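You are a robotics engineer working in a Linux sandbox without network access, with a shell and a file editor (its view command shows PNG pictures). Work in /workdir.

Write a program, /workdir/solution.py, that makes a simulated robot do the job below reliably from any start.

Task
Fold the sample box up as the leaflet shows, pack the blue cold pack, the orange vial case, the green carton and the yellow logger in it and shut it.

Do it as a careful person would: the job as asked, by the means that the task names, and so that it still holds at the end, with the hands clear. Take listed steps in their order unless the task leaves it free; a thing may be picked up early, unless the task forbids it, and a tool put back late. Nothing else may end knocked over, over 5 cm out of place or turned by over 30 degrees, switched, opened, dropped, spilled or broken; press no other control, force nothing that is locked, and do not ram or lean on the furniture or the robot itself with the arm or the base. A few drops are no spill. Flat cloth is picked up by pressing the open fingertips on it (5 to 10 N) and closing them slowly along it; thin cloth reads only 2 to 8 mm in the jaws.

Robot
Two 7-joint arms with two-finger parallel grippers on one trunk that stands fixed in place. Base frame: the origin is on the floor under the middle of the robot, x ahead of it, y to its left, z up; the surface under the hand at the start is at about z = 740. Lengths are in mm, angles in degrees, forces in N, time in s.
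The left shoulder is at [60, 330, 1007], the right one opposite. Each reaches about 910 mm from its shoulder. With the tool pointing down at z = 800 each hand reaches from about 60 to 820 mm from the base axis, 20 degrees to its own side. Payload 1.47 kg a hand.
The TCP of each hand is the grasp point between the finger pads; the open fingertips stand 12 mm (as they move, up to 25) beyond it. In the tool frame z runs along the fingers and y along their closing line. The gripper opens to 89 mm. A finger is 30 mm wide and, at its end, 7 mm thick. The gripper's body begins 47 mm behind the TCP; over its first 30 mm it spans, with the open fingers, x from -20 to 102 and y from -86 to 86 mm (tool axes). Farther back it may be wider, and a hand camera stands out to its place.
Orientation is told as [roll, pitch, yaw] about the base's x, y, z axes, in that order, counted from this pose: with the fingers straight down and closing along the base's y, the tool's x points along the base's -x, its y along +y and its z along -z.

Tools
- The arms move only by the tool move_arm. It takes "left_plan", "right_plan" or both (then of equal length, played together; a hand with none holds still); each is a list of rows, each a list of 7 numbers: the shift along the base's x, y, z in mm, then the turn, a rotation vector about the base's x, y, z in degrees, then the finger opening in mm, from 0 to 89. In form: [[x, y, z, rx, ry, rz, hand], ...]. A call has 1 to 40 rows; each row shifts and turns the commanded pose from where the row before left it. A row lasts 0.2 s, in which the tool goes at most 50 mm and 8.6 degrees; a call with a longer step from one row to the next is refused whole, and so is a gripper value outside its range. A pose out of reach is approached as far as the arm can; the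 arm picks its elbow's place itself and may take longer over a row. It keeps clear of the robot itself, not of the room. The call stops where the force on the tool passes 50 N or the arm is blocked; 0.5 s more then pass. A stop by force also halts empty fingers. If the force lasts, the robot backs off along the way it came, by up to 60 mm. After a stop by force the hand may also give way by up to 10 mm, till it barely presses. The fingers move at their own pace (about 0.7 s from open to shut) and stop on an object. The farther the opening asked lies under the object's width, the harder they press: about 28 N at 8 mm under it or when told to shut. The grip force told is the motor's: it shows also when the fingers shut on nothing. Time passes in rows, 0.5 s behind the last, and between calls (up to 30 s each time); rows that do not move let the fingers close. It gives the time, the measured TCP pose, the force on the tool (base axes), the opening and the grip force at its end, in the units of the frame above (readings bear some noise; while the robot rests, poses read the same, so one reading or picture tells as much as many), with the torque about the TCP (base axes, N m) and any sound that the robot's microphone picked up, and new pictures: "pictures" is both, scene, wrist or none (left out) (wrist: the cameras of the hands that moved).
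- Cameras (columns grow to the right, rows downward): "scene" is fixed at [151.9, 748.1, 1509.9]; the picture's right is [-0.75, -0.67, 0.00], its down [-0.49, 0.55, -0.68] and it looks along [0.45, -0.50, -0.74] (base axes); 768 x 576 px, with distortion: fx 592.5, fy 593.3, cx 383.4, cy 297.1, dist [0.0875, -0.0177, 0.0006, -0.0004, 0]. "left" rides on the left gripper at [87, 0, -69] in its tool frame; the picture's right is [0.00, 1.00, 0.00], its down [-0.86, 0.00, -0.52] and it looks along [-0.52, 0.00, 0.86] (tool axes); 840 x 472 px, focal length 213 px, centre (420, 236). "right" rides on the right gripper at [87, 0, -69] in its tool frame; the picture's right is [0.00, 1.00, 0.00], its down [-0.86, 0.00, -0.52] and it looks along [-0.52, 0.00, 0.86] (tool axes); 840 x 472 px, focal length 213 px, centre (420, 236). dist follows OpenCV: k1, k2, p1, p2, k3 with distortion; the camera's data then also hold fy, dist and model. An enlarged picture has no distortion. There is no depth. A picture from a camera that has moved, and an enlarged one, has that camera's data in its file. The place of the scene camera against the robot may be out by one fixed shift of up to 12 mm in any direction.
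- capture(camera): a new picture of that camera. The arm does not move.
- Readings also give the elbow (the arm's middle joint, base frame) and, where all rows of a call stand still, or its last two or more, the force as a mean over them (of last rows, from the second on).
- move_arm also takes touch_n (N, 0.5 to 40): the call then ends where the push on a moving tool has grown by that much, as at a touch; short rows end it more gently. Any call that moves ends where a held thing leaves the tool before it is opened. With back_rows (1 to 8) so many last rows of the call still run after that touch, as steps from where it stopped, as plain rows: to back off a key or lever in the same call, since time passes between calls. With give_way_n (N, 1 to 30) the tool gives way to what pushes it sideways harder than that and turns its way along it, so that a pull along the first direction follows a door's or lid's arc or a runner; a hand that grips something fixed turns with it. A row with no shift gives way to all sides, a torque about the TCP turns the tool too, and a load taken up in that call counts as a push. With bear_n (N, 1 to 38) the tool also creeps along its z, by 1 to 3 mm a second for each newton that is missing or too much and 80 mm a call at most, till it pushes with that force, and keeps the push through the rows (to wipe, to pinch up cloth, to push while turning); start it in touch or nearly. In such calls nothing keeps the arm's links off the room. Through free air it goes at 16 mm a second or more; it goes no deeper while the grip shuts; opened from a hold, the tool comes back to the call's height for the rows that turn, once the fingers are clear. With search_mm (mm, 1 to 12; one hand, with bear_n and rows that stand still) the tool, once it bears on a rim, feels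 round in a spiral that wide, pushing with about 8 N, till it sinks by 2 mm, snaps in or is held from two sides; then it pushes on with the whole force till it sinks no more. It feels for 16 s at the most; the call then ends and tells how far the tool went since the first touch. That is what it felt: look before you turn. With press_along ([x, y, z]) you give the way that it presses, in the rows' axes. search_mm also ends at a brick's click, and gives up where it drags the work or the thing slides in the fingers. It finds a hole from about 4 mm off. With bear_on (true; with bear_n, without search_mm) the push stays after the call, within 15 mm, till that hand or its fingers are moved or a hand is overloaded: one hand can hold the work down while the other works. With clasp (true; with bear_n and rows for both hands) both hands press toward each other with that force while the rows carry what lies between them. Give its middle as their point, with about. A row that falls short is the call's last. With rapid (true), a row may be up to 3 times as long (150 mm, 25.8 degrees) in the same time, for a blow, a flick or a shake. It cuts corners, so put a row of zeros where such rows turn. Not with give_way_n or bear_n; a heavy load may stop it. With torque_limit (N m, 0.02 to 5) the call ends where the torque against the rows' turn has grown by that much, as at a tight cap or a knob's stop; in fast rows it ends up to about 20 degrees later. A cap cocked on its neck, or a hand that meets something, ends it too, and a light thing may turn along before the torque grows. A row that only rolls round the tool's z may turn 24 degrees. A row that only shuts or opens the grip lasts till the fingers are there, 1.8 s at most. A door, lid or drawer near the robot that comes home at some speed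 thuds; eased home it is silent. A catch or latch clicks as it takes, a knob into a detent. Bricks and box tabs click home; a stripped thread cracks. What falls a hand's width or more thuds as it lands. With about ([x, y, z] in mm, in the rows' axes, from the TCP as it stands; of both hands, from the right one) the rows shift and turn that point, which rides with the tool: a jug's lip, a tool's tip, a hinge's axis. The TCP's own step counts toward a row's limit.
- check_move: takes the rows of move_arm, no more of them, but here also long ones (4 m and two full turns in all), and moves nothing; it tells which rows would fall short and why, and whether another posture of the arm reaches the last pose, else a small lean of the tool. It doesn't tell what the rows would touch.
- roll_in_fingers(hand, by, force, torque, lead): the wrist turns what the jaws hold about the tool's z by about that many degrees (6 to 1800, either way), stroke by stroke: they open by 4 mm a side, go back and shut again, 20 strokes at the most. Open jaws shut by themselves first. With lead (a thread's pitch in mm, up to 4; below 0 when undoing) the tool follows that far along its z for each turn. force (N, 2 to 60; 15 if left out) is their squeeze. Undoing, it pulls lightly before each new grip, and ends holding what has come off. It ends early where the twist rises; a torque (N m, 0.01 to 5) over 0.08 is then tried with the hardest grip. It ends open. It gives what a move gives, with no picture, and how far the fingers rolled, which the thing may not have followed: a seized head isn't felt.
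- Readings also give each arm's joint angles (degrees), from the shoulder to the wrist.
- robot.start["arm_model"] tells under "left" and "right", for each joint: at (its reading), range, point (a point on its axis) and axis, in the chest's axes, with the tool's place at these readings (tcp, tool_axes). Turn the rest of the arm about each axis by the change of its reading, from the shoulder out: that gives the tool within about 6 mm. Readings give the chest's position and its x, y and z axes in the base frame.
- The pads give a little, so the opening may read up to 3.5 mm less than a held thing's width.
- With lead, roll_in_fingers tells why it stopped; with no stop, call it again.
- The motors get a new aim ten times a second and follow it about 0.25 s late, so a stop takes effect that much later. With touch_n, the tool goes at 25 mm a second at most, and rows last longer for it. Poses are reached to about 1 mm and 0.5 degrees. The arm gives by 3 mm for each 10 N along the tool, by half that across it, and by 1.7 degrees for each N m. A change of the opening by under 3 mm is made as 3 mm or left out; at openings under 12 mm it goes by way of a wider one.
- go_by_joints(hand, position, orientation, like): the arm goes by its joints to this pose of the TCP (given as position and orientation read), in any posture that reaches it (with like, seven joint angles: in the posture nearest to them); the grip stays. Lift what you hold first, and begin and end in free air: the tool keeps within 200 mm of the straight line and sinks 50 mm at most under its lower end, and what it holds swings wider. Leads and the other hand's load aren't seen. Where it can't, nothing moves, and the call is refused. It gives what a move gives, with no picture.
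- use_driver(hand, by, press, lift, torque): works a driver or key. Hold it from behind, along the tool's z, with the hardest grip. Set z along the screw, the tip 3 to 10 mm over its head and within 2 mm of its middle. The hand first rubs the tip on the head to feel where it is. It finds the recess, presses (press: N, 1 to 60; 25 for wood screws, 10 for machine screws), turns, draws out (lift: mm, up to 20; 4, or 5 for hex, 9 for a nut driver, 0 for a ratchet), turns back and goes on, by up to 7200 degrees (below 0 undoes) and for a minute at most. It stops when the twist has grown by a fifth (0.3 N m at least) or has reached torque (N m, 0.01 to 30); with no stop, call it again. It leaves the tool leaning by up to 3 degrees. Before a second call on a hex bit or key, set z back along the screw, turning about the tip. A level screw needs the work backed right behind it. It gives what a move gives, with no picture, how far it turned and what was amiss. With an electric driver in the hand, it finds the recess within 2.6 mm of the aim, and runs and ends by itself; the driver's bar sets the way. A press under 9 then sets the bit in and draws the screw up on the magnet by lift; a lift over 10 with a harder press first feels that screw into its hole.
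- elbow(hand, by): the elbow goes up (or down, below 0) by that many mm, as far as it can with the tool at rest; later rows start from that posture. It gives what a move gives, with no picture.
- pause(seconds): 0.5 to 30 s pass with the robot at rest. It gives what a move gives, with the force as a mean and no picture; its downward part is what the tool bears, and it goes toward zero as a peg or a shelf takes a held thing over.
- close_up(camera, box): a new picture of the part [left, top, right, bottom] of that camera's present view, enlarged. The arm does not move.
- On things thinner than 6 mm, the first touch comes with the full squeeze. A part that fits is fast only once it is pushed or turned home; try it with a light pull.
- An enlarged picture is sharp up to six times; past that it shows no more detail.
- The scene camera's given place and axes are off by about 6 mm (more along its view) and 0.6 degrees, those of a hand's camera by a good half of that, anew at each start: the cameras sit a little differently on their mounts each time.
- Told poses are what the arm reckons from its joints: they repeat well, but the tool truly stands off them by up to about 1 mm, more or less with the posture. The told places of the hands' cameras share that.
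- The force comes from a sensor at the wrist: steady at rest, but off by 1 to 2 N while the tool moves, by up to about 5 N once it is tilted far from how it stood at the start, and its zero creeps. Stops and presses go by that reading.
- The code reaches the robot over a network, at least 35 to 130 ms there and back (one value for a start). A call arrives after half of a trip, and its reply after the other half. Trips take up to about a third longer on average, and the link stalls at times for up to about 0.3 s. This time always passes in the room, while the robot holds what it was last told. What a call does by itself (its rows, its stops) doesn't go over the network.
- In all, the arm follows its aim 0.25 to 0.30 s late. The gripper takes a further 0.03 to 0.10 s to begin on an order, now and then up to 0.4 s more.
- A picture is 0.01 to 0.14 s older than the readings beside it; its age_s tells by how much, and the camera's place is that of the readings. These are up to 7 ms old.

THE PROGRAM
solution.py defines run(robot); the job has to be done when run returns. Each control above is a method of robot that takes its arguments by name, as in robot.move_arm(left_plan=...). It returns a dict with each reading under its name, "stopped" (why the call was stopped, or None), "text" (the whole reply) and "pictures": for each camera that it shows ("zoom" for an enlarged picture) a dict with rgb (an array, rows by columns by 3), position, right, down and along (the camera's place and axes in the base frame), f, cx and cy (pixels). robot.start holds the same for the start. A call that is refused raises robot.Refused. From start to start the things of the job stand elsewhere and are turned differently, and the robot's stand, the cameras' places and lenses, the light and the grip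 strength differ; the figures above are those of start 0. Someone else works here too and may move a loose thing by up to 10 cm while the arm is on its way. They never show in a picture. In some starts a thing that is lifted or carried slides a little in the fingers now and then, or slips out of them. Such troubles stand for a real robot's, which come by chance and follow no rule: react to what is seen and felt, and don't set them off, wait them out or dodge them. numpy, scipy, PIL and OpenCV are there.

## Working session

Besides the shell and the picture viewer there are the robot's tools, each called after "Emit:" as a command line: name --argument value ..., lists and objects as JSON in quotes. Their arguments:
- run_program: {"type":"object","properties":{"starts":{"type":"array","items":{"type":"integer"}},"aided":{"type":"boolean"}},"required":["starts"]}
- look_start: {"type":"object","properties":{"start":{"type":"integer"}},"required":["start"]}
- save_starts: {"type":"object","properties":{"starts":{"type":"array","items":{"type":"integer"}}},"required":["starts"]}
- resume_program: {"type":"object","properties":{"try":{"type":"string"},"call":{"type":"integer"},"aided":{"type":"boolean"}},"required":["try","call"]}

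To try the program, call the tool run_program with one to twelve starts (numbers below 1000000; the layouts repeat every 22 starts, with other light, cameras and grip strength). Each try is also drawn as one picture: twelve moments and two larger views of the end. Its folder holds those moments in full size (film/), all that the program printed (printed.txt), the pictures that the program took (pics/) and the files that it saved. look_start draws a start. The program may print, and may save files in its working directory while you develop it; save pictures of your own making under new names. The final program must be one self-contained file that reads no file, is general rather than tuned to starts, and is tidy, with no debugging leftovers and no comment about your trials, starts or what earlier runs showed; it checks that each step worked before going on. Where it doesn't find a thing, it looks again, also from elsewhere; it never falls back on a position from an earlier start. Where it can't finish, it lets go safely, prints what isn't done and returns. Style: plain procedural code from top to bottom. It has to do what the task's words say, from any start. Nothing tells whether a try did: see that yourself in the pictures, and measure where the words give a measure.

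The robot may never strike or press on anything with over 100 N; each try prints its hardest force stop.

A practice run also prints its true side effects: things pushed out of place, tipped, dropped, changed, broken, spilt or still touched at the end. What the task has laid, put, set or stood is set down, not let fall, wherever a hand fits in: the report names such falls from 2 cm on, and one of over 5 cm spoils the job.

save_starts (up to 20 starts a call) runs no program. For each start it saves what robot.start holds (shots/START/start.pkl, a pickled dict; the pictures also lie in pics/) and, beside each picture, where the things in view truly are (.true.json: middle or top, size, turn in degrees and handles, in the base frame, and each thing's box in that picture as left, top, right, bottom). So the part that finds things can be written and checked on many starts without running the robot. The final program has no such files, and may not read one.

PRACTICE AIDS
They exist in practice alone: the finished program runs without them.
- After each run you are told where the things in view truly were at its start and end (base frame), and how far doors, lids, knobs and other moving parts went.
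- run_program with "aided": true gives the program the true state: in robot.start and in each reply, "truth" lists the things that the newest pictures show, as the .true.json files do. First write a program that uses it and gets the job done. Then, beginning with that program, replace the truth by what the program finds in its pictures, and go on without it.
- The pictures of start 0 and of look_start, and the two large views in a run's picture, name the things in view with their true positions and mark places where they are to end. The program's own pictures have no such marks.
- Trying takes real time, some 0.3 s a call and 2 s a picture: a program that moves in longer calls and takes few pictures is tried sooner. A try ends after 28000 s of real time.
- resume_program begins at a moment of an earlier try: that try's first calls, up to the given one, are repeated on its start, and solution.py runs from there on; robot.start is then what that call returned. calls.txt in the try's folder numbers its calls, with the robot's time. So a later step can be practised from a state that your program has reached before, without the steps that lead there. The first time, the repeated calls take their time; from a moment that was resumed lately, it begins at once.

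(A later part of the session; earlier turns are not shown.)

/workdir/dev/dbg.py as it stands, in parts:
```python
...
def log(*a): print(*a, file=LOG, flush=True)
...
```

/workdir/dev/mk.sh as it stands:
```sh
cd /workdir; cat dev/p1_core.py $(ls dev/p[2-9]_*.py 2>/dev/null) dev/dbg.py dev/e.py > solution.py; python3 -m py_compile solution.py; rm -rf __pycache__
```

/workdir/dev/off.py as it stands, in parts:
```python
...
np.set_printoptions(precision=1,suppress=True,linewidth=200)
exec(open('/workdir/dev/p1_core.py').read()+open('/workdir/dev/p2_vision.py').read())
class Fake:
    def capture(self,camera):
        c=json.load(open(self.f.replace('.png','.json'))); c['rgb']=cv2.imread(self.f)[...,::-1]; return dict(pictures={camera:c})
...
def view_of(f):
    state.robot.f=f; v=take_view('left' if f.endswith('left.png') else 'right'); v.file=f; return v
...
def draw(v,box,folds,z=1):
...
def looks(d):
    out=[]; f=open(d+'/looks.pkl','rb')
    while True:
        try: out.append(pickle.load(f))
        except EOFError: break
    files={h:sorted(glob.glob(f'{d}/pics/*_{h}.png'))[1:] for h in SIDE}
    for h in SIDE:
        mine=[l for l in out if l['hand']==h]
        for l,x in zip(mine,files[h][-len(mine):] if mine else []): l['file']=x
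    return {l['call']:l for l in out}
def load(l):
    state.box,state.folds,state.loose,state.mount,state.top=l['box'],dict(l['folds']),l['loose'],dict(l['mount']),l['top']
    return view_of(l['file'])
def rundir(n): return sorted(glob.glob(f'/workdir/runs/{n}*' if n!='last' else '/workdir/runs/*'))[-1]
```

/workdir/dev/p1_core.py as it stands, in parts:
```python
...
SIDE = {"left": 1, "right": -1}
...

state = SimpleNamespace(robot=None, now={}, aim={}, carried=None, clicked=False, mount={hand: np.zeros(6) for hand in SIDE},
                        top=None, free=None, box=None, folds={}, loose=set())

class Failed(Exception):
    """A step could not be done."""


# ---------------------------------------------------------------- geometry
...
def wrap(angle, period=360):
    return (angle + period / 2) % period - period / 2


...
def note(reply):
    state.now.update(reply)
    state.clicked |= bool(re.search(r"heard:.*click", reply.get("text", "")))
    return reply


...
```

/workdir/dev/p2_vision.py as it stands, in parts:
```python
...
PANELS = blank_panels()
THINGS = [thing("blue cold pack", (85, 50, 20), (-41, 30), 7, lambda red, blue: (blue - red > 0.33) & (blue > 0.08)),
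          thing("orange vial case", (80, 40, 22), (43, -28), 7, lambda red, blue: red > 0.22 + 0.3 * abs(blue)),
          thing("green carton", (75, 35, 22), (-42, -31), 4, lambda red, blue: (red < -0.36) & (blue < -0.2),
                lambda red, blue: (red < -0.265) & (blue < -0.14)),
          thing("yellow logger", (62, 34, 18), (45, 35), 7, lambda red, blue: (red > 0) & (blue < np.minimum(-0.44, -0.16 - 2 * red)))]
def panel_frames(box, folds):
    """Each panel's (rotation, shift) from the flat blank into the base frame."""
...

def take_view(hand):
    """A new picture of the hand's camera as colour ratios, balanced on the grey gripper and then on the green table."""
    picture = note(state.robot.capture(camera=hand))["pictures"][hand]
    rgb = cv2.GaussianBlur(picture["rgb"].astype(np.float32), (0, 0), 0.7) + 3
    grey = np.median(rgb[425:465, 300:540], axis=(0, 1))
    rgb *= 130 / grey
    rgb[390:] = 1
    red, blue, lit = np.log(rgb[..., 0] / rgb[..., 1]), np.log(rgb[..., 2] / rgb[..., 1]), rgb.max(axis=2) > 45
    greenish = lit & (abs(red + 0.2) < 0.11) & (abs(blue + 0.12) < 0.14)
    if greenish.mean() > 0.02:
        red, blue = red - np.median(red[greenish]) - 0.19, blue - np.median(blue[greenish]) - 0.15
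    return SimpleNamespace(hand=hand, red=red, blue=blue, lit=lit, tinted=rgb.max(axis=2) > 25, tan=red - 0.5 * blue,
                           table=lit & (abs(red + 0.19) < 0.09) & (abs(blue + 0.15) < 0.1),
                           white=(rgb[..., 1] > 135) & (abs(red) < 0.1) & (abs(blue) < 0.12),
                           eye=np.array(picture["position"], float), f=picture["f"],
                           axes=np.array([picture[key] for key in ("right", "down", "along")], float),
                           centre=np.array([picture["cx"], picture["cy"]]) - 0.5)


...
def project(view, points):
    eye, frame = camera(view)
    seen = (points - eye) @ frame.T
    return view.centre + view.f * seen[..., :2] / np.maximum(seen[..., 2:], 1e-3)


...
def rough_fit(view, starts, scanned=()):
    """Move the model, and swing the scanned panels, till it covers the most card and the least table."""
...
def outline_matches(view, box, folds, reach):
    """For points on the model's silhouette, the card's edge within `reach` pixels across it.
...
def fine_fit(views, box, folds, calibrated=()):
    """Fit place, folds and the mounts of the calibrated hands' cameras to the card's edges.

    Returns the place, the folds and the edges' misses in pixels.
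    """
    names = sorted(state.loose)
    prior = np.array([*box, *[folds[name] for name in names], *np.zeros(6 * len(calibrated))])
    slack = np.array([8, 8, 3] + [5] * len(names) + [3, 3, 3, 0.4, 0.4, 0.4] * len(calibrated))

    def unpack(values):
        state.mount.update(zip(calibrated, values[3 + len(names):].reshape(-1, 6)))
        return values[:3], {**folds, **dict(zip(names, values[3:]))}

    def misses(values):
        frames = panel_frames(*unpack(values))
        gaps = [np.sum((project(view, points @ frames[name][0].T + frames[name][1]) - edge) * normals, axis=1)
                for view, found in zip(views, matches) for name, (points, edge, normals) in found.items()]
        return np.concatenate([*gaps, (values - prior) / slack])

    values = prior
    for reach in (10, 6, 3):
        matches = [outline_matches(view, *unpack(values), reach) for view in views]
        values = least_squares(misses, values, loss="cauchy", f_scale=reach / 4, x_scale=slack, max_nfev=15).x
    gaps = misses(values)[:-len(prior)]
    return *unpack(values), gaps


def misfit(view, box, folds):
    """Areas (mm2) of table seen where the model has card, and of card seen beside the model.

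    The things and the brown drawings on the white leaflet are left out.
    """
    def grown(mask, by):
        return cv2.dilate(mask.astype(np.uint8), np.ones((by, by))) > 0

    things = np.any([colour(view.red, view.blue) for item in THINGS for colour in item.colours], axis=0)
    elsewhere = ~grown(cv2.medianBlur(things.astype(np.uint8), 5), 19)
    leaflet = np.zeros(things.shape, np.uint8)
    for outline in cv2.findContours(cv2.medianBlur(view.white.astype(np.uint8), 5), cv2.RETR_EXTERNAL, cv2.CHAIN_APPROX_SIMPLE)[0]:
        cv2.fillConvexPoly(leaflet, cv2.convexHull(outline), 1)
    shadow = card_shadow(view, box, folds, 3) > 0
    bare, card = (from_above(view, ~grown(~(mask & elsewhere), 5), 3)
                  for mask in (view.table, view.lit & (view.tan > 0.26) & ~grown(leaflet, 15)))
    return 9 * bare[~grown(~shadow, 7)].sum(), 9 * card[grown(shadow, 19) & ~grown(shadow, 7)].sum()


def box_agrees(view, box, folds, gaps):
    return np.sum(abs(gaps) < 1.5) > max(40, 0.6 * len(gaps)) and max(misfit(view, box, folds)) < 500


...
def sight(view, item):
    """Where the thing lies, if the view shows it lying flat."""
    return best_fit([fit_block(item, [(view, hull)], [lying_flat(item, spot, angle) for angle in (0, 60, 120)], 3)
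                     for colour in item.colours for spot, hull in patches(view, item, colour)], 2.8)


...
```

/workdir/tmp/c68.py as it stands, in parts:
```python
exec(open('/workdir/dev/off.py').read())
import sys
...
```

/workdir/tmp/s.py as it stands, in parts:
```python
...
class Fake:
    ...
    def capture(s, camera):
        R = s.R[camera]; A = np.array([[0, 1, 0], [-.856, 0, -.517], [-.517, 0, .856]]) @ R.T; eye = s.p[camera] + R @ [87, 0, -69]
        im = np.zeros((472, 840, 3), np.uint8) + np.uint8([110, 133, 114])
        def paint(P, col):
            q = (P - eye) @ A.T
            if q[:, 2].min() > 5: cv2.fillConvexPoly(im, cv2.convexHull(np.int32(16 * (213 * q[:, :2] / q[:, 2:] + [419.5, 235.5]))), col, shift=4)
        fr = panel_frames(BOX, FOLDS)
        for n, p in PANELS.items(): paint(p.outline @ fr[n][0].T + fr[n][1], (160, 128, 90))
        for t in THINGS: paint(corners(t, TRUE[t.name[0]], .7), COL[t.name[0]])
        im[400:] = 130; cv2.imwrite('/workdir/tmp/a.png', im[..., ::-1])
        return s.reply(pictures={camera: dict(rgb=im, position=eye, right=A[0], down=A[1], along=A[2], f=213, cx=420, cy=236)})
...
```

```bash
cd /workdir; python3 - <<'E'
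import re
p='/workdir/dev/p2_vision.py'; s=open(p).read()
old=s[s.index('def take_view(hand):'):s.index('    return SimpleNamespace(hand=hand, red=red')]
new='''def take_view(hand):
    """A new picture of the hand's camera as colour ratios, balanced on the green table.

    The first guess at the balance comes from the grey gripper, till the camera has had a good sight of the table.
    """
    picture = note(state.robot.capture(camera=hand))["pictures"][hand]
    rgb = cv2.GaussianBlur(picture["rgb"].astype(np.float32), (0, 0), 0.7) + 3
    gain = state.gain.get(hand, 130 / np.median(rgb[425:465, 300:540], axis=(0, 1)))
    rgb *= gain
    rgb[390:] = 1
    red, blue, lit = np.log(rgb[..., 0] / rgb[..., 1]), np.log(rgb[..., 2] / rgb[..., 1]), rgb.max(axis=2) > 45
    greenish = lit & (abs(red + 0.19) < 0.11) & (abs(blue + 0.11) < 0.16)
    if greenish.mean() > 0.02:
        red, blue = red - np.median(red[greenish]) - 0.19, blue - np.median(blue[greenish]) - 0.15
    if greenish.mean() > 0.08:
        state.gain.setdefault(hand, gain * 120 * np.exp([-0.19, 0, -0.15]) / np.median(rgb[greenish], axis=0))
'''
open(p,'w').write(s.replace(old,new))
p='/workdir/dev/p1_core.py'; s=open(p).read()
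old=s[s.index('state = SimpleNamespace'):s.index('\n\n\nclass Failed')]
new='''state = SimpleNamespace(robot=None, now={}, aim={}, carried=None, clicked=False, gain={},
                        mount={hand: np.zeros(6) for hand in SIDE}, top=None, free=None, box=None, folds={}, loose=set())'''
open(p,'w').write(s.replace(old,new))
p='/workdir/dev/off.py'; s=open(p).read()
s=s.replace("    return {l['call']:l for l in out}","    state.gain={}\n    for l in out[:6]: view_of(l['file'])\n    return {l['call']:l for l in out}")
s=s.replace("exec(open('/workdir/dev/p1_core.py').read()+open('/workdir/dev/p2_vision.py').read())","import os; SRC=os.environ.get('SRC','/workdir/dev')\nexec(open(SRC+'/p1_core.py').read()+open(SRC+'/p2_vision.py').read())")
open(p,'w').write(s)
E
cat > dev/reg.py <<'E'
# [SRC=dir] python3 dev/reg.py OUT RUN...: redo all box looks and sightings offline
exec(open('/workdir/dev/off.py').read())
import sys, multiprocessing as mp
cv2.setNumThreads(1)
def one(d):
    L=looks(d); txt=open(d+'/log.txt').read(); calls={int(x) for x in re.findall(r'look#(\d+)',txt)}; R={}
    sights={(int(c),k) for c,k in re.findall(r'sight#(\d+) (\w)',txt)}
    for c,l in L.items():
        if l['box'] is None: continue
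        v=load(l)
        if c in calls:
            box,folds,g=fine_fit([v],*rough_fit(v,[state.box],sorted(state.loose)))
            R[d[-11:],c,'box']=(bool(box_agrees(v,box,folds,g)),int(np.sum(abs(g)<1.5)),len(g),*np.round(misfit(v,box,folds)),box,{n:folds[n] for n in state.loose})
        for it in THINGS:
            if (c,it.name[0]) in sights and l['top'] is not None:
                R[d[-11:],c,it.name[0]]=sight(v,it)
    return R
D=[d for r in sys.argv[2:] for d in sorted(glob.glob(f'/workdir/runs/{r}*'))]
R={}
with mp.Pool(os.cpu_count()) as p:
    for r in p.map(one,D,1): R.update(r)
pickle.dump(R,open(sys.argv[1],'wb'))
E
nproc; time (SRC=dev/bak9 OMP_NUM_THREADS=1 python3 dev/reg.py tmp/old.pkl 070 063 053 052;  OMP_NUM_THREADS=1 python3 dev/reg.py tmp/new.pkl 070 063 053 052)
cat > dev/regd.py <<'E'
import pickle,numpy as np
np.set_printoptions(precision=1,suppress=True)
A,B=(pickle.load(open(f'/workdir/tmp/{n}.pkl','rb')) for n in ('old','new'))
print(len(A),len(B))
for k in A:
    a,b=A[k],B[k]
    if k[2]=='box':
        df=max([abs(a[6][n]-b[6][n]) for n in a[6]],default=0)
        if not(a[0] and b[0]) or abs(a[5]-b[5]).max()>1.5 or df>2 or max(b[3:5])>200 or b[1]<60: print(k,a[:3],np.array(a[3:5]),'->',b[:3],np.array(b[3:5]),b[5]-a[5],round(df,1))
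    elif (a is None)!=(b is None) or a is not None and abs(a[:2]-b[:2]).max()>1: print(k,a,b)
E
python3 dev/regd.py
```

```text
2
1012 1012
('070_start62', 18, 'box') (False, 1, 1) [0. 0.] -> (True, 255, 270) [0. 0.] [-2.7  6.2  1. ] 0
('070_start62', 20, 'box') (False, 0, 0) [0. 0.] -> (True, 285, 287) [0. 0.] [-2.   2.9  0.1] 0
('070_start62', 46, 'box') (False, 0, 0) [0. 0.] -> (True, 258, 278) [0. 0.] [ 33.2 288.1   0. ] 12.5
('070_start62', 58, 'box') (True, 206, 225) [0. 0.] -> (True, 205, 219) [0. 0.] [-0. -0. -0.] 4.0
('070_start62', 169, 'box') (False, 0, 0) [0. 0.] -> (True, 182, 206) [0. 0.] [0.6 0.9 0.2] 0
('070_start62', 237, 'box') (True, 243, 328) [0. 0.] -> (True, 276, 369) [0. 0.] [-0.   0.1 -0. ] 368.8
('070_start63', 42, 'box') (False, 0, 0) [0. 0.] -> (True, 285, 291) [0. 0.] [ 15.  385.    0.5] 0
('070_start63', 68, 'box') (False, 0, 0) [0. 0.] -> (True, 265, 276) [0. 0.] [ -0.4 447.8  -0.1] 6.7
('070_start63', 295, 'box') (True, 235, 293) [0. 0.] -> (True, 227, 288) [0. 0.] [-0.  0. -0.] 2.5
('070_start63', 349, 'box') (True, 270, 339) [0. 0.] -> (True, 355, 445) [0. 0.] [ 0.2 -0.  -0.1] 79.5
('070_start68', 29, 'box') (False, 2, 2) [0. 0.] -> (True, 270, 274) [0. 0.] [-1.8  9.4 -0.2] 0
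('070_start68', 31, 'box') (False, 0, 0) [0. 0.] -> (True, 293, 295) [0. 0.] [0.1 0.7 0. ] 0
('070_start68', 33, 'box') (False, 0, 0) [0. 0.] -> (True, 302, 304) [0. 0.] [-0.1  0.9  0.1] 0
('070_start77', 273, 'box') (True, 247, 283) [0. 0.] -> (True, 253, 293) [0. 0.] [-0.  0. -0.] 2.0
('070_start77', 343, 'box') (True, 361, 465) [0. 0.] -> (True, 363, 473) [0. 0.] [-0.1  0.   0. ] 110.2
('070_start77', 357, 'box') (True, 367, 406) [0. 0.] -> (True, 390, 429) [0. 0.] [ 0.1  0.1 -0. ] 42.7
('070_start81', 333, 'box') (True, 340, 444) [0. 0.] -> (True, 334, 446) [0. 0.] [-0.4 -0.3  0.3] 91.7
('070_start82', 92, 'box') (True, 233, 263) [0. 0.] -> (True, 233, 250) [0. 0.] [-0.1  0.2 -0.1] 3.2
('070_start82', 257, 'box') (True, 285, 349) [0. 0.] -> (True, 244, 304) [0. 0.] [ 0.2 -0.   0.1] 720.2
('063_start46', 286, 'box') (False, 115, 210) [0. 0.] -> (False, 115, 210) [0. 0.] [ 0.  0. -0.] 0.0
('063_start46', 347, 'box') (True, 310, 406) [0. 0.] -> (True, 262, 341) [0. 0.] [ 0.3 -0.1 -0.1] 61.1
('063_start55', 75, 'box') (True, 214, 262) [0. 0.] -> (True, 206, 255) [0. 0.] [-0.  0. -0.] 2.2
('063_start55', 117, 'box') (True, 228, 247) [21.  0.] -> (True, 218, 248) [0. 0.] [-0.  0.  0.] 420.2
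('063_start55', 243, 'box') (True, 286, 416) [0. 0.] -> (True, 285, 415) [0. 0.] [ 0. -0.  0.] 8.7
('063_start55', 266, 'box') (False, 115, 201) [  0. 350.] -> (False, 116, 201) [  0. 350.] [-0.  0. -0.] 0.0
('063_start55', 397, 'box') (False, 95, 205) [609.   0.] -> (False, 94, 204) [609.   0.] [-0.  0. -0.] 0.0
('063_start55', 414, 'box') (True, 414, 466) [0. 0.] -> (True, 402, 445) [0. 0.] [-0.3 -0.2  0.1] 55.9
('063_start55', 416, 'box') (True, 347, 416) [0. 0.] -> (True, 363, 425) [0. 0.] [ 0.2  0.  -0.1] 14.2
('063_start55', 427, 'box') (False, 79, 81) [   0. 6993.] -> (False, 79, 81) [   0. 6939.] [-0.  0. -0.] 0.0
('063_start55', 428, 'box') (False, 68, 73) [   0. 7999.] -> (False, 73, 79) [   0. 7218.] [-0.3  0.4  0.7] 15.8
('063_start55', 430, 'box') (False, 61, 72) [   3. 8449.] -> (False, 187, 215) [    0. 12105.] [-20.1  46.  -45.2] 94.8
('063_start55', 432, 'box') (False, 138, 270) [ 682. 2676.] -> (False, 44, 44) [    0. 17352.] [ 52.5 159.2  24.9] 44.6
('063_start55', 434, 'box') (False, 0, 0) [    0. 15067.] -> (False, 0, 0) [    0. 20137.] [-52. -18.   7.] 28.0
('063_start58', 256, 'box') (True, 255, 282) [0. 0.] -> (True, 209, 243) [0. 0.] [ 0. -0. -0.] 97.2
('063_start58', 339, 'box') (False, 174, 248) [579.   0.] -> (False, 174, 248) [593.   0.] [-0. -0. -0.] 0.0
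('063_start58', 380, 'box') (True, 351, 433) [0. 0.] -> (True, 316, 382) [0. 0.] [-0.3  0.   0.2] 339.9
('063_start58', 382, 'box') (True, 302, 389) [0. 0.] -> (True, 238, 336) [  0. 288.] [ 0.  -0.1  0. ] 90.5
('063_start59', 78, 'box') (True, 193, 220) [0. 0.] -> (True, 195, 222) [0. 0.] [-0.  0. -0.] 4.0
('063_start59', 231, 'box') (True, 245, 336) [0. 0.] -> (True, 300, 404) [0. 0.] [ 0. -0. -0.] 13.0
('063_start59', 254, 'box') (True, 82, 131) [0. 0.] -> (False, 78, 133) [0. 0.] [ 0.1 -0.1  0. ] 0.1
('063_start59', 272, 'box') (False, 57, 112) [  0. 203.] -> (False, 57, 112) [  0. 258.] [-0. -0. -0.] 0.5
('063_start59', 290, 'box') (False, 117, 221) [509.   0.] -> (False, 116, 219) [509.   0.] [-0. -0.  0.] 0.1
('063_start59', 308, 'box') (False, 104, 214) [0. 0.] -> (False, 104, 214) [0. 0.] [0. 0. 0.] 0.0
('063_start59', 333, 'box') (True, 391, 437) [0. 0.] -> (True, 275, 346) [0. 0.] [ 0.4  0.1 -0.2] 41.7
('063_start59', 344, 'box') (False, 82, 84) [   0. 9637.] -> (False, 58, 64) [   0. 7597.] [-23.6  70.2  -4.7] 15.3
('063_start59', 345, 'box') (False, 30, 57) [   0. 3125.] -> (False, 45, 50) [   0. 1505.] [ 6.5 -6.6 -9.6] 10.0
('063_start59', 347, 'box') (False, 33, 52) [ 7653. 16699.] -> (False, 30, 68) [ 5253. 10572.] [ 31.1  25.7 -24.3] 8.9
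('063_start59', 349, 'box') (False, 70, 106) [    0. 11685.] -> (False, 153, 190) [    0. 14637.] [-110.6  -54.8  -25.7] 44.2
('063_start59', 351, 'box') (False, 47, 69) [    0. 13161.] -> (False, 37, 38) [    0. 17100.] [-160.2  -58.3   46. ] 41.2
('063_start62', 18, 'box') (False, 1, 1) [0. 0.] -> (True, 260, 272) [0. 0.] [-3.2  6.4  1. ] 0
('063_start62', 42, 'box') (True, 118, 137) [0. 0.] -> (True, 225, 241) [0. 0.] [-0.9 -0.3 -0.1] 2.5
('063_start62', 44, 'box') (False, 0, 0) [0. 0.] -> (True, 271, 276) [0. 0.] [  0.5 477.9  -7.9] 2.4
('063_start62', 56, 'box') (True, 208, 229) [0. 0.] -> (True, 210, 223) [0. 0.] [ 0. -0.  0.] 4.0
('063_start62', 170, 'box') (False, 0, 0) [0. 0.] -> (True, 192, 208) [0. 0.] [-1.   3.5 -0.2] 0
('063_start62', 242, 'box') (False, 241, 276) [  0. 611.] -> (False, 242, 277) [  0. 611.] [-0.  0.  0.] 0.1
('063_start62', 248, 'box') (True, 239, 319) [0. 0.] -> (True, 266, 337) [0. 0.] [ 0.2  0.4 -0. ] 369.3
('063_start62', 261, 'box') (False, 166, 200) [   0. 4719.] -> (False, 161, 193) [   0. 4704.] [ 0.  -0.2  0. ] 3.3
('063_start62', 263, 'box') (False, 235, 272) [10242.  4363.] -> (False, 235, 272) [10242.  4363.] [-0. -0. -0.] 0.0
('063_start62', 265, 'box') (False, 302, 323) [   0. 4179.] -> (False, 302, 323) [   0. 4179.] [0. 0. 0.] 0.0
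('053_start25', 77, 'box') (False, 238, 251) [1606.    0.] -> (False, 237, 250) [1606.    0.] [0. 0. 0.] 0.1
('053_start25', 333, 'box') (True, 302, 351) [0. 0.] -> (True, 294, 349) [0. 0.] [-0. -0. -0.] 3.5
('053_start25', 335, 'box') (True, 299, 387) [0. 0.] -> (True, 329, 416) [0. 0.] [ 0.1 -0.  -0.1] 110.3
('053_start26', 99, 'box') (True, 170, 212) [0. 0.] -> (True, 173, 213) [327.   0.] [-0.  0.  0.] 15.2
('053_start26', 272, 'box') (True, 245, 288) [0. 0.] -> (True, 232, 279) [0. 0.] [-0.   0.1 -0.1] 4.9
('053_start26', 360, 'box') (True, 332, 369) [0. 0.] -> (True, 327, 374) [0. 0.] [0.1 0.  0. ] 80.6
('053_start28', 99, 'box') (True, 190, 214) [0. 0.] -> (True, 192, 209) [0. 0.] [ 0.  -0.1  0. ] 4.0
('053_start30', 89, 'box') (False, 272, 298) [  0. 855.] -> (False, 272, 298) [  0. 855.] [ 0. -0. -0.] 0.0
('053_start30', 91, 'box') (False, 270, 299) [  0. 510.] -> (False, 270, 299) [  0. 510.] [0. 0. 0.] 0.0
('053_start30', 93, 'box') (True, 290, 312) [  0. 291.] -> (True, 291, 311) [  0. 291.] [-0. -0.  0.] 0.0
('053_start30', 98, 'box') (False, 191, 199) [2518. 1100.] -> (False, 191, 199) [2568. 1100.] [ 0. -0. -0.] 0.0
('053_start30', 100, 'box') (False, 258, 280) [1092.  703.] -> (False, 258, 280) [1110.  695.] [-0. -0.  0.] 0.1
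('053_start30', 102, 'box') (False, 293, 318) [574. 744.] -> (False, 293, 318) [574. 744.] [-0.  0. -0.] 0.1
('053_start32', 107, 'box') (True, 175, 213) [0. 0.] -> (True, 182, 224) [0. 0.] [ 0.1 -0.1  0. ] 2.2
('053_start32', 259, 'box') (False, 216, 221) [3318.    0.] -> (False, 216, 221) [3318.    0.] [0. 0. 0.] 0.0
('053_start32', 358, 'box') (True, 330, 379) [0. 0.] -> (True, 400, 434) [0. 0.] [ 0.4  0.  -0.1] 98.9
('053_start34', 320, 'box') (True, 407, 472) [0. 0.] -> (True, 393, 458) [0. 0.] [ 0.1 -0.  -0. ] 115.2
('053_start34', 322, 'box') (True, 370, 434) [0. 0.] -> (True, 362, 433) [0. 0.] [-0.  -0.1  0.1] 4.5
('052_start11', 95, 'box') (True, 194, 208) [0. 0.] -> (True, 179, 192) [0. 0.] [ 0.  -0.1  0. ] 4.0
('052_start11', 97, 'box') (True, 274, 290) [0. 0.] -> (True, 269, 286) [0. 0.] [-0. -0. -0.] 4.0
('052_start11', 148, 'box') (False, 94, 123) [   0. 1359.] -> (False, 94, 123) [   0. 1359.] [-0.  0.  0.] 0.0
('052_start11', 150, 'box') (False, 102, 158) [  40. 1198.] -> (False, 99, 160) [  40. 1198.] [ 0.2 -0.  -0. ] 0.2
('052_start11', 152, 'box') (False, 133, 183) [300. 662.] -> (False, 131, 181) [309. 662.] [-0.  0.  0.] 0.0
('052_start17', 97, 'box') (False, 208, 226) [984.   0.] -> (True, 204, 222) [0. 0.] [ 0.1 -0.   0. ] 99.9
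('052_start17', 248, 'box') (True, 272, 340) [0. 0.] -> (True, 317, 385) [0. 0.] [ 0.  -0.1 -0.1] 369.9
('052_start17', 320, 'box') (False, 253, 297) [1428.    0.] -> (False, 251, 296) [1428.    0.] [-0. -0.  0.] 360.4
('/052_start5', 78, 'box') (True, 205, 224) [0. 0.] -> (True, 214, 230) [0. 0.] [-0.   0.1 -0. ] 4.0
('/052_start7', 71, 'box') (True, 215, 232) [0. 0.] -> (True, 215, 230) [0. 0.] [ 0.  -0.2  0. ] 5.0
('/052_start9', 234, 'box') (False, 405, 488) [3358.    0.] -> (False, 351, 411) [3328.    0.] [0.1 0.4 0. ] 2.9
real	3m52.527s
user	7m27.228s
sys	0m10.863s
```

```bash
cd /workdir; python3 - <<'E'
p='/workdir/dev/p2_vision.py'; s=open(p).read()
old='''        values = least_squares(misses, values, loss="cauchy", f_scale=reach / 4, x_scale=slack, max_nfev=15).x
'''
new='''        values = least_squares(misses, values, loss="cauchy", f_scale=reach / 4, x_scale=slack, max_nfev=15).x
        values = np.clip(values, prior - 6 * slack, prior + 6 * slack)
'''
assert old in s
open(p,'w').write(s.replace(old,new))
E
for k in 053_start25:77 053_start30:89 053_start30:98 053_start32:259 052_start11:148 052_start17:320 052_start9:234 063_start58:339; do grep -h "look#${k#*:} " runs/${k%:*}/log.txt | sed "s/^/$k/" | cut -c1-170; done
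cat > tmp/c.py <<'E'
exec(open('/workdir/dev/off.py').read())
out=[]
for k in '053_start25:77 053_start30:89 053_start30:98 053_start32:259 052_start11:148 063_start58:339'.split():
    r,c=k.split(':'); L=looks(rundir(r)); v=load(L[int(c)])
    box,folds,g=fine_fit([v],*rough_fit(v,[state.box],sorted(state.loose)))
    im=draw(v,box,folds,1); cv2.putText(im,k,(70,14),0,.5,(0,0,255),1); out.append(im[:400,60:780])
    print(k,misfit(v,box,folds),{n:round(folds[n]) for n in state.loose})
cv2.imwrite('/workdir/tmp/a.png',np.vstack([np.hstack(out[i:i+2]) for i in range(0,len(out),2)]))
E
python3 tmp/c.py
```

```text
053_start25:77  look#77 l ok n239/253 a[0 0] err[ 1.  -0.7 -0.4] FbE-9/-10 FfE-14/-10 FS86/86 NbE-37 NfE-35/-38 NS94/94
053_start30:89  look#89 l BAD n271/297 a[  0 855] err[0.7 0.7 0.1] FfE-32 FS89/88 NfE-37/-39 NS95/94
053_start30:98  look#98 r BAD n191/198 a[2509 1034] err[ 1.7 -0.9  0.1] FfE-32/-32 FS89/88 NfE-38 NS95/94
053_start32:259  look#259 l ok n216/221 a[0 0] err[-0.4 -0.1  0.2] FW171/97 flap57/60 NW100/98
052_start11:148  look#148 r BAD n93/123 a[   5 2021] err[ 2.4 23.8 -0. ] FS91/87 NS86/89
052_start11:148  look#148 r BAD n94/123 a[   5 2021] err[ 2.4 23.8 -0. ] FS91/87 NS86/89
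052_start11:148  look#148 r BAD n93/123 a[   5 2021] err[ 2.4 23.8 -0. ] FS91/87 NS86/89
052_start17:320  look#320 r BAD n375/414 a[1246   62] err[ 0.6  0.4 -0. ] b32/31 FW100 flap52/58 NW101/100
052_start17:320  look#320 r BAD n253/297 a[4384    0] err[ 0.7  0.4 -0.1] b73/31 FW64 flap55/58 NW480/100
052_start17:320  look#320 r BAD n375/413 a[1246   62] err[ 0.6  0.4 -0. ] b32/31 FW100 flap52/58 NW101/100
052_start9:234  look#234 l ok n408/488 a[0 0] err[ 0.2  0.6 -0.1] FW176/98 flap67/66 NW100
063_start58:339  look#339 r BAD n174/248 a[579   0] err[ 2.  -2.6  0. ] b28/31 FW98 flap56 NW101
053_start25:77 (np.float32(1605.5244), np.float32(0.0)) {'near back ear': -37, 'near side': 95, 'far side': 87, 'near front ear': -12, 'far back ear': -9, 'far front ear': -16}
053_start30:89 (np.float32(0.0), np.float32(855.2988)) {'near front ear': -37, 'near side': 95, 'far front ear': -32, 'far side': 89}
053_start30:98 (np.float32(2567.8828), np.float32(1099.5205)) {'near front ear': -38, 'near side': 95, 'far front ear': -32, 'far side': 89}
053_start32:259 (np.float32(1803.0938), np.float32(0.0)) {'flap': 57, 'near wing': 101, 'far wing': 60}
052_start11:148 (np.float32(0.0), np.float32(1358.8242)) {'far side': 91, 'near side': 86}
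063_start58:339 (np.float32(592.6553), np.float32(0.0)) {'flap': 56, 'near wing': 101, 'back wall': 28, 'far wing': 98}
```

View /workdir/tmp/a.png

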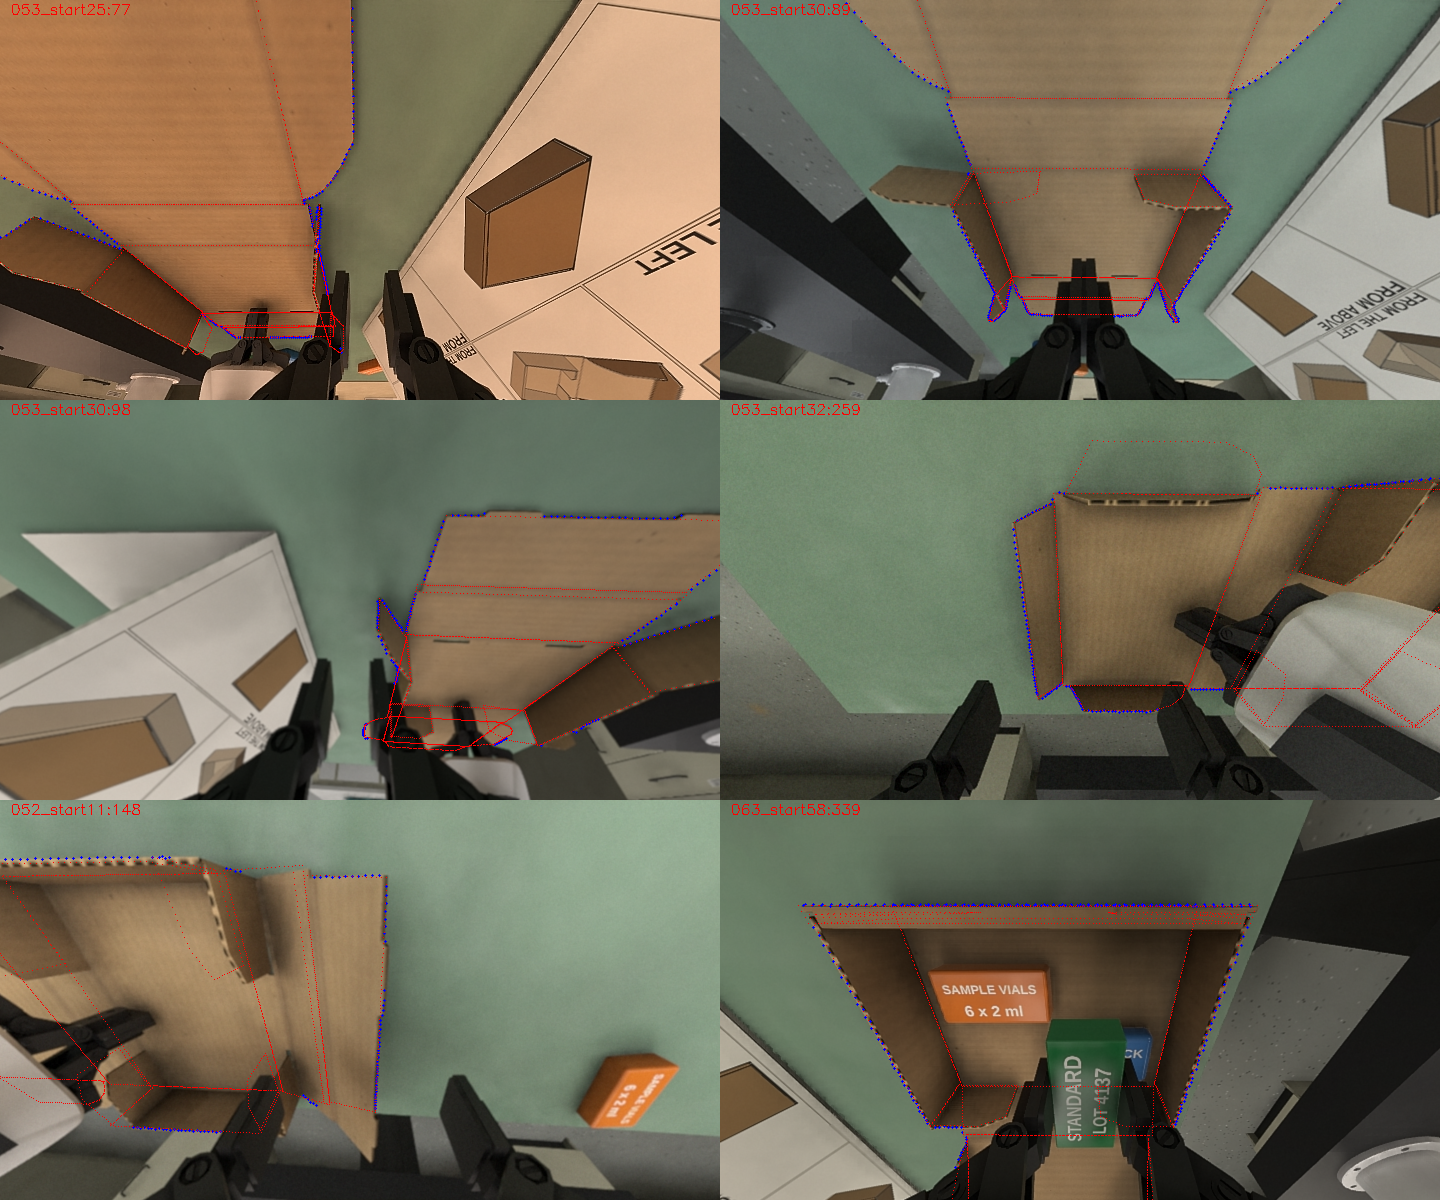

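```bash
cd /workdir; python3 - <<'E'
p='/workdir/dev/p2_vision.py'; s=open(p).read()
old=s[s.index('    def misses(values):\n        frames = panel_frames(*unpack(values))'):s.index('def misfit(')]
new='''    def gaps(values):
        frames = panel_frames(*unpack(values))
        return np.concatenate([[], *(np.sum((project(view, points @ frames[name][0].T + frames[name][1]) - edge) * normals, axis=1)
                                     for view, found in zip(views, matches) for name, (points, edge, normals) in found.items())])

    def misses(values, soft):
        gap = gaps(values) / soft
        return np.r_[soft * np.sign(gap) * np.sqrt(np.log1p(gap ** 2)), (values - prior) / slack]

    values = prior
    for reach in (10, 6, 3):
        matches = [outline_matches(view, *unpack(values), reach) for view in views]
        values = least_squares(misses, values, args=(reach / 4,), x_scale=slack, max_nfev=15).x
    return *unpack(values), gaps(values)


'''
open(p,'w').write(s.replace(old,new))
p='/workdir/dev/reg.py'; s=open(p).read()
s=s.replace("{n:folds[n] for n in state.loose})","{n:folds[n] for n in state.loose},l['truth'])")
open(p,'w').write(s)
E
cp tmp/new.pkl tmp/old.pkl; time OMP_NUM_THREADS=1 python3 dev/reg.py tmp/new.pkl 070 063 053 052
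cat > dev/regd.py <<'E'
import pickle,numpy as np,collections
np.set_printoptions(precision=1,suppress=True)
A,B=(pickle.load(open(f'/workdir/tmp/{n}.pkl','rb')) for n in ('old','new'))
def tname(n): return 'sample box ' + n.replace('near ', 'left ').replace('far ', 'right ').replace('wing', 'lid wing').replace('flap', 'lid flap')
E=collections.defaultdict(list)
for k in A:
    a,b=A[k],B[k]
    if k[2]=='box':
        if a[0]!=b[0] or a[0] and abs(a[5]-b[5]).max()>1.5: print(k,a[:3],np.array(a[3:5]),'->',b[:3],np.array(b[3:5]),b[5]-a[5])
        if a[0] and b[0]:
            T=b[7]
            if 'sample box' in T: E['xy'].append([np.linalg.norm(x[5][:2]-T['sample box']['centre'][:2]) for x in (a,b)])
            for n in a[6]:
                if tname(n) in T: E[n].append([abs(x[6][n]-T[tname(n)]['now']) for x in (a,b)])
    elif (a is None)!=(b is None) or a is not None and abs(a[:2]-b[:2]).max()>1: print(k,a,b)
print(sum(A[k][0] for k in A if k[2]=='box'),sum(B[k][0] for k in A if k[2]=='box'))
for n,e in E.items(): print(n,len(e),np.percentile(e,[50,90,100],axis=0).T.ravel())
E
python3 dev/regd.py
```

```text
('053_start25', 77, 'box') (False, 237, 250) [1606.    0.] -> (True, 237, 249) [0. 0.] [-0.  0. -0.]
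('053_start32', 259, 'box') (False, 216, 221) [3318.    0.] -> (True, 214, 221) [0. 0.] [0.  0.5 0.1]
('/052_start9', 234, 'box') (False, 351, 411) [3328.    0.] -> (True, 344, 411) [0. 0.] [-0.2 -0.1  0. ]
744 747
xy 744 [ 1.2  2.7 17.1  1.2  2.7 17.2]
near side 312 [ 1.4  3.3 12.3  1.4  3.2 11.9]
near back ear 113 [0.5 1.9 3.8 0.5 1.9 3.8]
near front ear 165 [ 1.  12.3 73.7  0.9 10.6 73.6]
far front ear 143 [ 1.   4.4 16.6  1.   4.3 16.6]
far back ear 67 [ 1.   2.4 13.1  1.   2.1 13. ]
far side 224 [ 1.1  3.6 11.7  1.1  3.2 11.7]
front wall 26 [1.7 3.8 4.8 3.  4.2 6. ]
wall top 15 [ 6.7  8.9 12.5  3.   6.7 11.4]
near wing 191 [  2.5  23.4 350.3   2.5   5.1  73.6]
far wing 150 [  3.2  73.9 368.5   2.9   7.2  31.2]
flap 165 [ 3.1 13.9 99.9  2.3 11.5 25.5]
back wall 108 [ 1.3  4.1 18.4  1.4  4.  17.2]
lid 40 [ 1.8  5.7 29.4  2.1  8.2 20.8]
real	1m57.566s
user	3m47.375s
sys	0m5.303s
```

```bash
cd /workdir; cat > tmp/c.py <<'E'
import pickle,numpy as np
A,B=(pickle.load(open(f'/workdir/tmp/{n}.pkl','rb')) for n in ('old','new'))
for n in ('front wall','lid'):
    print(n,end=': ')
    for k in A:
        if k[2]=='box' and B[k][0] and n in B[k][6] and 'sample box '+n in B[k][7]:
            T=B[k][7]
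            if n=='lid':
                if T['sample box lid']['now']>70: print('%s %.0f,%.0f/%.0f'%(k[0][-2:],A[k][6][n]+A[k][6]['back wall'],B[k][6][n]+B[k][6]['back wall'],T['sample box lid']['now']+T.get('sample box back wall',{'now':np.nan})['now']),end=' | ')
            else: print('%.0f,%.0f/%.0f'%(A[k][6][n],B[k][6][n],T['sample box '+n]['now']),end=' | ')
    print()
E
python3 tmp/c.py
cat > tmp/sv.py <<'E'
exec(open('/workdir/dev/off.py').read())
for d in sorted(glob.glob('/workdir/runs/070*')+glob.glob('/workdir/runs/053*')):
    L=list(looks(d).values())[:6]; state.gain={}
    views=[load(l) for l in L]; state.mount={h:np.zeros(6) for h in SIDE}; state.folds=dict.fromkeys(PANELS,0.0); state.loose=set()
    t=time.time()
    guess = rough_fit(views[0], [(570, 170, yaw) for yaw in range(-45, 300, 45)])
    box, folds, gaps = fine_fit(views, *guess, calibrated=list(SIDE))
    T=next(l['truth']['sample box'] for l in L if 'sample box' in l['truth'])
    print(d[-7:],all(box_agrees(e,box,folds,gaps) for e in views),np.sum(abs(gaps)<1.5),len(gaps),'err',np.r_[box[:2]-T['centre'][:2],wrap(box[2]-T['yaw'])],state.mount['left'],state.mount['right'],round(time.time()-t,1))
E
SRC=dev/bak9 python3 tmp/sv.py & python3 tmp/sv.py > tmp/sv.txt; wait; echo; cat tmp/sv.txt
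```

```text
front wall: 3,3/-0 | 39,40/40 | 2,3/0 | 38,39/41 | 4,4/0 | 42,45/41 | 3,3/-0 | 41,47/42 | 4,4/-0 | 42,45/42 | 3,3/-0 | 42,44/41 | 3,3/0 | 40,44/42 | 0,0/-0 | 5,5/-0 | 41,42/42 | 3,3/-0 | 39,46/40 | 4,4/0 | 40,41/41 | 43,44/45 | 43,44/44 | 50,50/46 | 45,45/45 | 44,47/45 | 
lid: 62 180,180/nan | 63 180,180/nan | 77 185,198/nan | 81 180,180/nan | 82 180,179/nan | 46 179,179/nan | 58 180,179/nan | 25 180,180/nan | 26 180,180/nan | 28 180,180/nan | 32 180,180/nan | 34 180,180/nan | 
start25 True 1642 1710 err [ 0.5 -1.5  0.4] [-3.8 -6.   1.2  0.1 -0.  -0.4] [ 1.7 -0.7 -1.4  0.1  0.1  0. ] 3.2
start26 True 1767 1838 err [-0.4  0.4  0.3] [-1.1 -1.5 -0.4  0.2 -0.3 -0.4] [ 3.6 -1.8  1.9 -0.5  0.  -0. ] 1.8
start28 True 1581 1656 err [-1.8  0.2  0. ] [ 1.1 -0.6 -0.2  0.4 -0.1 -0.6] [-2.2  1.2 -2.8 -0.3 -0.4  0.2] 1.2
start30 True 1422 1502 err [0.9 0.1 0.2] [-1.5  1.5  2.7  0.2  0.4  0.4] [ 3.7  0.2  6.7  0.1 -0.3  0.2] 2.1
start32 True 1735 1822 err [-0.8 -0.2  0.4] [-1.  -3.2 -1.4  0.2 -0.3  0.4] [ 2.5  0.5  6.9 -0.3 -0.2  0.1] 1.5
start34 True 1517 1609 err [ 0.1 -0.9 -0.1] [ 1.4  2.  -1.5  0.1  0.1 -0.3] [ 1.2  3.1  3.8 -0.4  0.2  0.4] 1.5
start62 True 1698 1868 err [-0.7  1.1 -0. ] [-2.5 -2.6  9.2 -0.3 -0.1 -0.3] [-1.  -5.2  3.1 -0.1 -0.  -0. ] 1.9
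start63 True 1489 1576 err [ 1.1 -1.3  0.4] [ 0.8 -3.5  4.8 -0.   0.2  0.3] [ 0.7 -1.8  8.6 -0.1  0.1  0.1] 2.0
start68 True 1775 1832 err [ 0.3  0.1 -0.1] [-2.3  0.8 -3.1  0.1 -0.2  0.3] [-5.1 -1.9  7.  -0.2  0.1 -0.3] 4.2
start77 True 1701 1784 err [-1.9 -0.1 -0.2] [ 0.8  1.6 -0.3 -0.   0.1 -0.1] [-2.9  4.5  2.3 -0.2 -0.1 -0.3] 1.2
start81 True 1793 1885 err [ 0.3  1.2 -0.2] [-3.4 -0.9  0.9 -0.2 -0.1 -0.3] [ 0.2  2.1  1.5  0.1 -0.4  0.2] 1.8
start82 True 1569 1710 err [-1.9  0.3  0.4] [-2.8 -0.1  7.2 -0.  -0.1  0.3] [ 1.2 -2.3 -6.2 -0.  -0.4  0.4] 3.7

start25 True 1643 1712 err [ 0.5 -1.5  0.4] [-3.8 -6.   1.2  0.1 -0.  -0.4] [ 1.7 -0.7 -1.4  0.1  0.1  0. ] 4.5
start26 True 1773 1839 err [-0.4  0.4  0.3] [-1.  -1.5 -0.4  0.2 -0.3 -0.4] [ 3.6 -1.8  1.9 -0.5  0.  -0. ] 1.4
start28 True 1582 1654 err [-1.8  0.2  0. ] [ 1.1 -0.5 -0.2  0.4 -0.1 -0.6] [-2.2  1.2 -2.8 -0.3 -0.3  0.2] 2.1
start30 True 1421 1502 err [0.9 0.1 0.2] [-1.6  1.5  2.7  0.2  0.4  0.4] [ 3.7  0.2  6.7  0.1 -0.3  0.2] 1.6
start32 True 1733 1822 err [-0.8 -0.2  0.4] [-1.  -3.2 -1.4  0.2 -0.3  0.4] [ 2.5  0.5  6.9 -0.3 -0.2  0.1] 2.0
start34 True 1517 1609 err [ 0.1 -0.9 -0.1] [ 1.4  2.  -1.5  0.1  0.1 -0.3] [ 1.2  3.1  3.8 -0.4  0.2  0.4] 1.9
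start62 True 1696 1868 err [-0.7  1.1 -0. ] [-2.4 -2.6  9.1 -0.3 -0.1 -0.3] [-1.  -5.2  3.1 -0.1 -0.  -0. ] 2.2
start63 True 1489 1573 err [ 1.1 -1.3  0.4] [ 0.8 -3.5  4.8 -0.   0.2  0.3] [ 0.7 -1.7  8.5 -0.1  0.1  0.1] 4.7
start68 True 1778 1836 err [ 0.3  0.1 -0.1] [-2.2  0.8 -3.1  0.1 -0.2  0.3] [-5.1 -1.9  6.9 -0.2  0.1 -0.3] 2.1
start77 True 1701 1785 err [-1.9 -0.1 -0.2] [ 0.8  1.6 -0.3 -0.   0.1 -0.1] [-2.9  4.5  2.3 -0.2 -0.1 -0.3] 4.1
start81 True 1793 1885 err [ 0.3  1.2 -0.2] [-3.3 -0.9  0.9 -0.2 -0.1 -0.3] [ 0.2  2.1  1.5  0.1 -0.4  0.2] 1.3
start82 True 1567 1708 err [-1.9  0.3  0.4] [-2.8 -0.1  7.2 -0.  -0.1  0.3] [ 1.2 -2.3 -6.1 -0.  -0.4  0.4] 1.3
```

```bash
cd /workdir; sh dev/mk.sh
```

```text
(no output)
```

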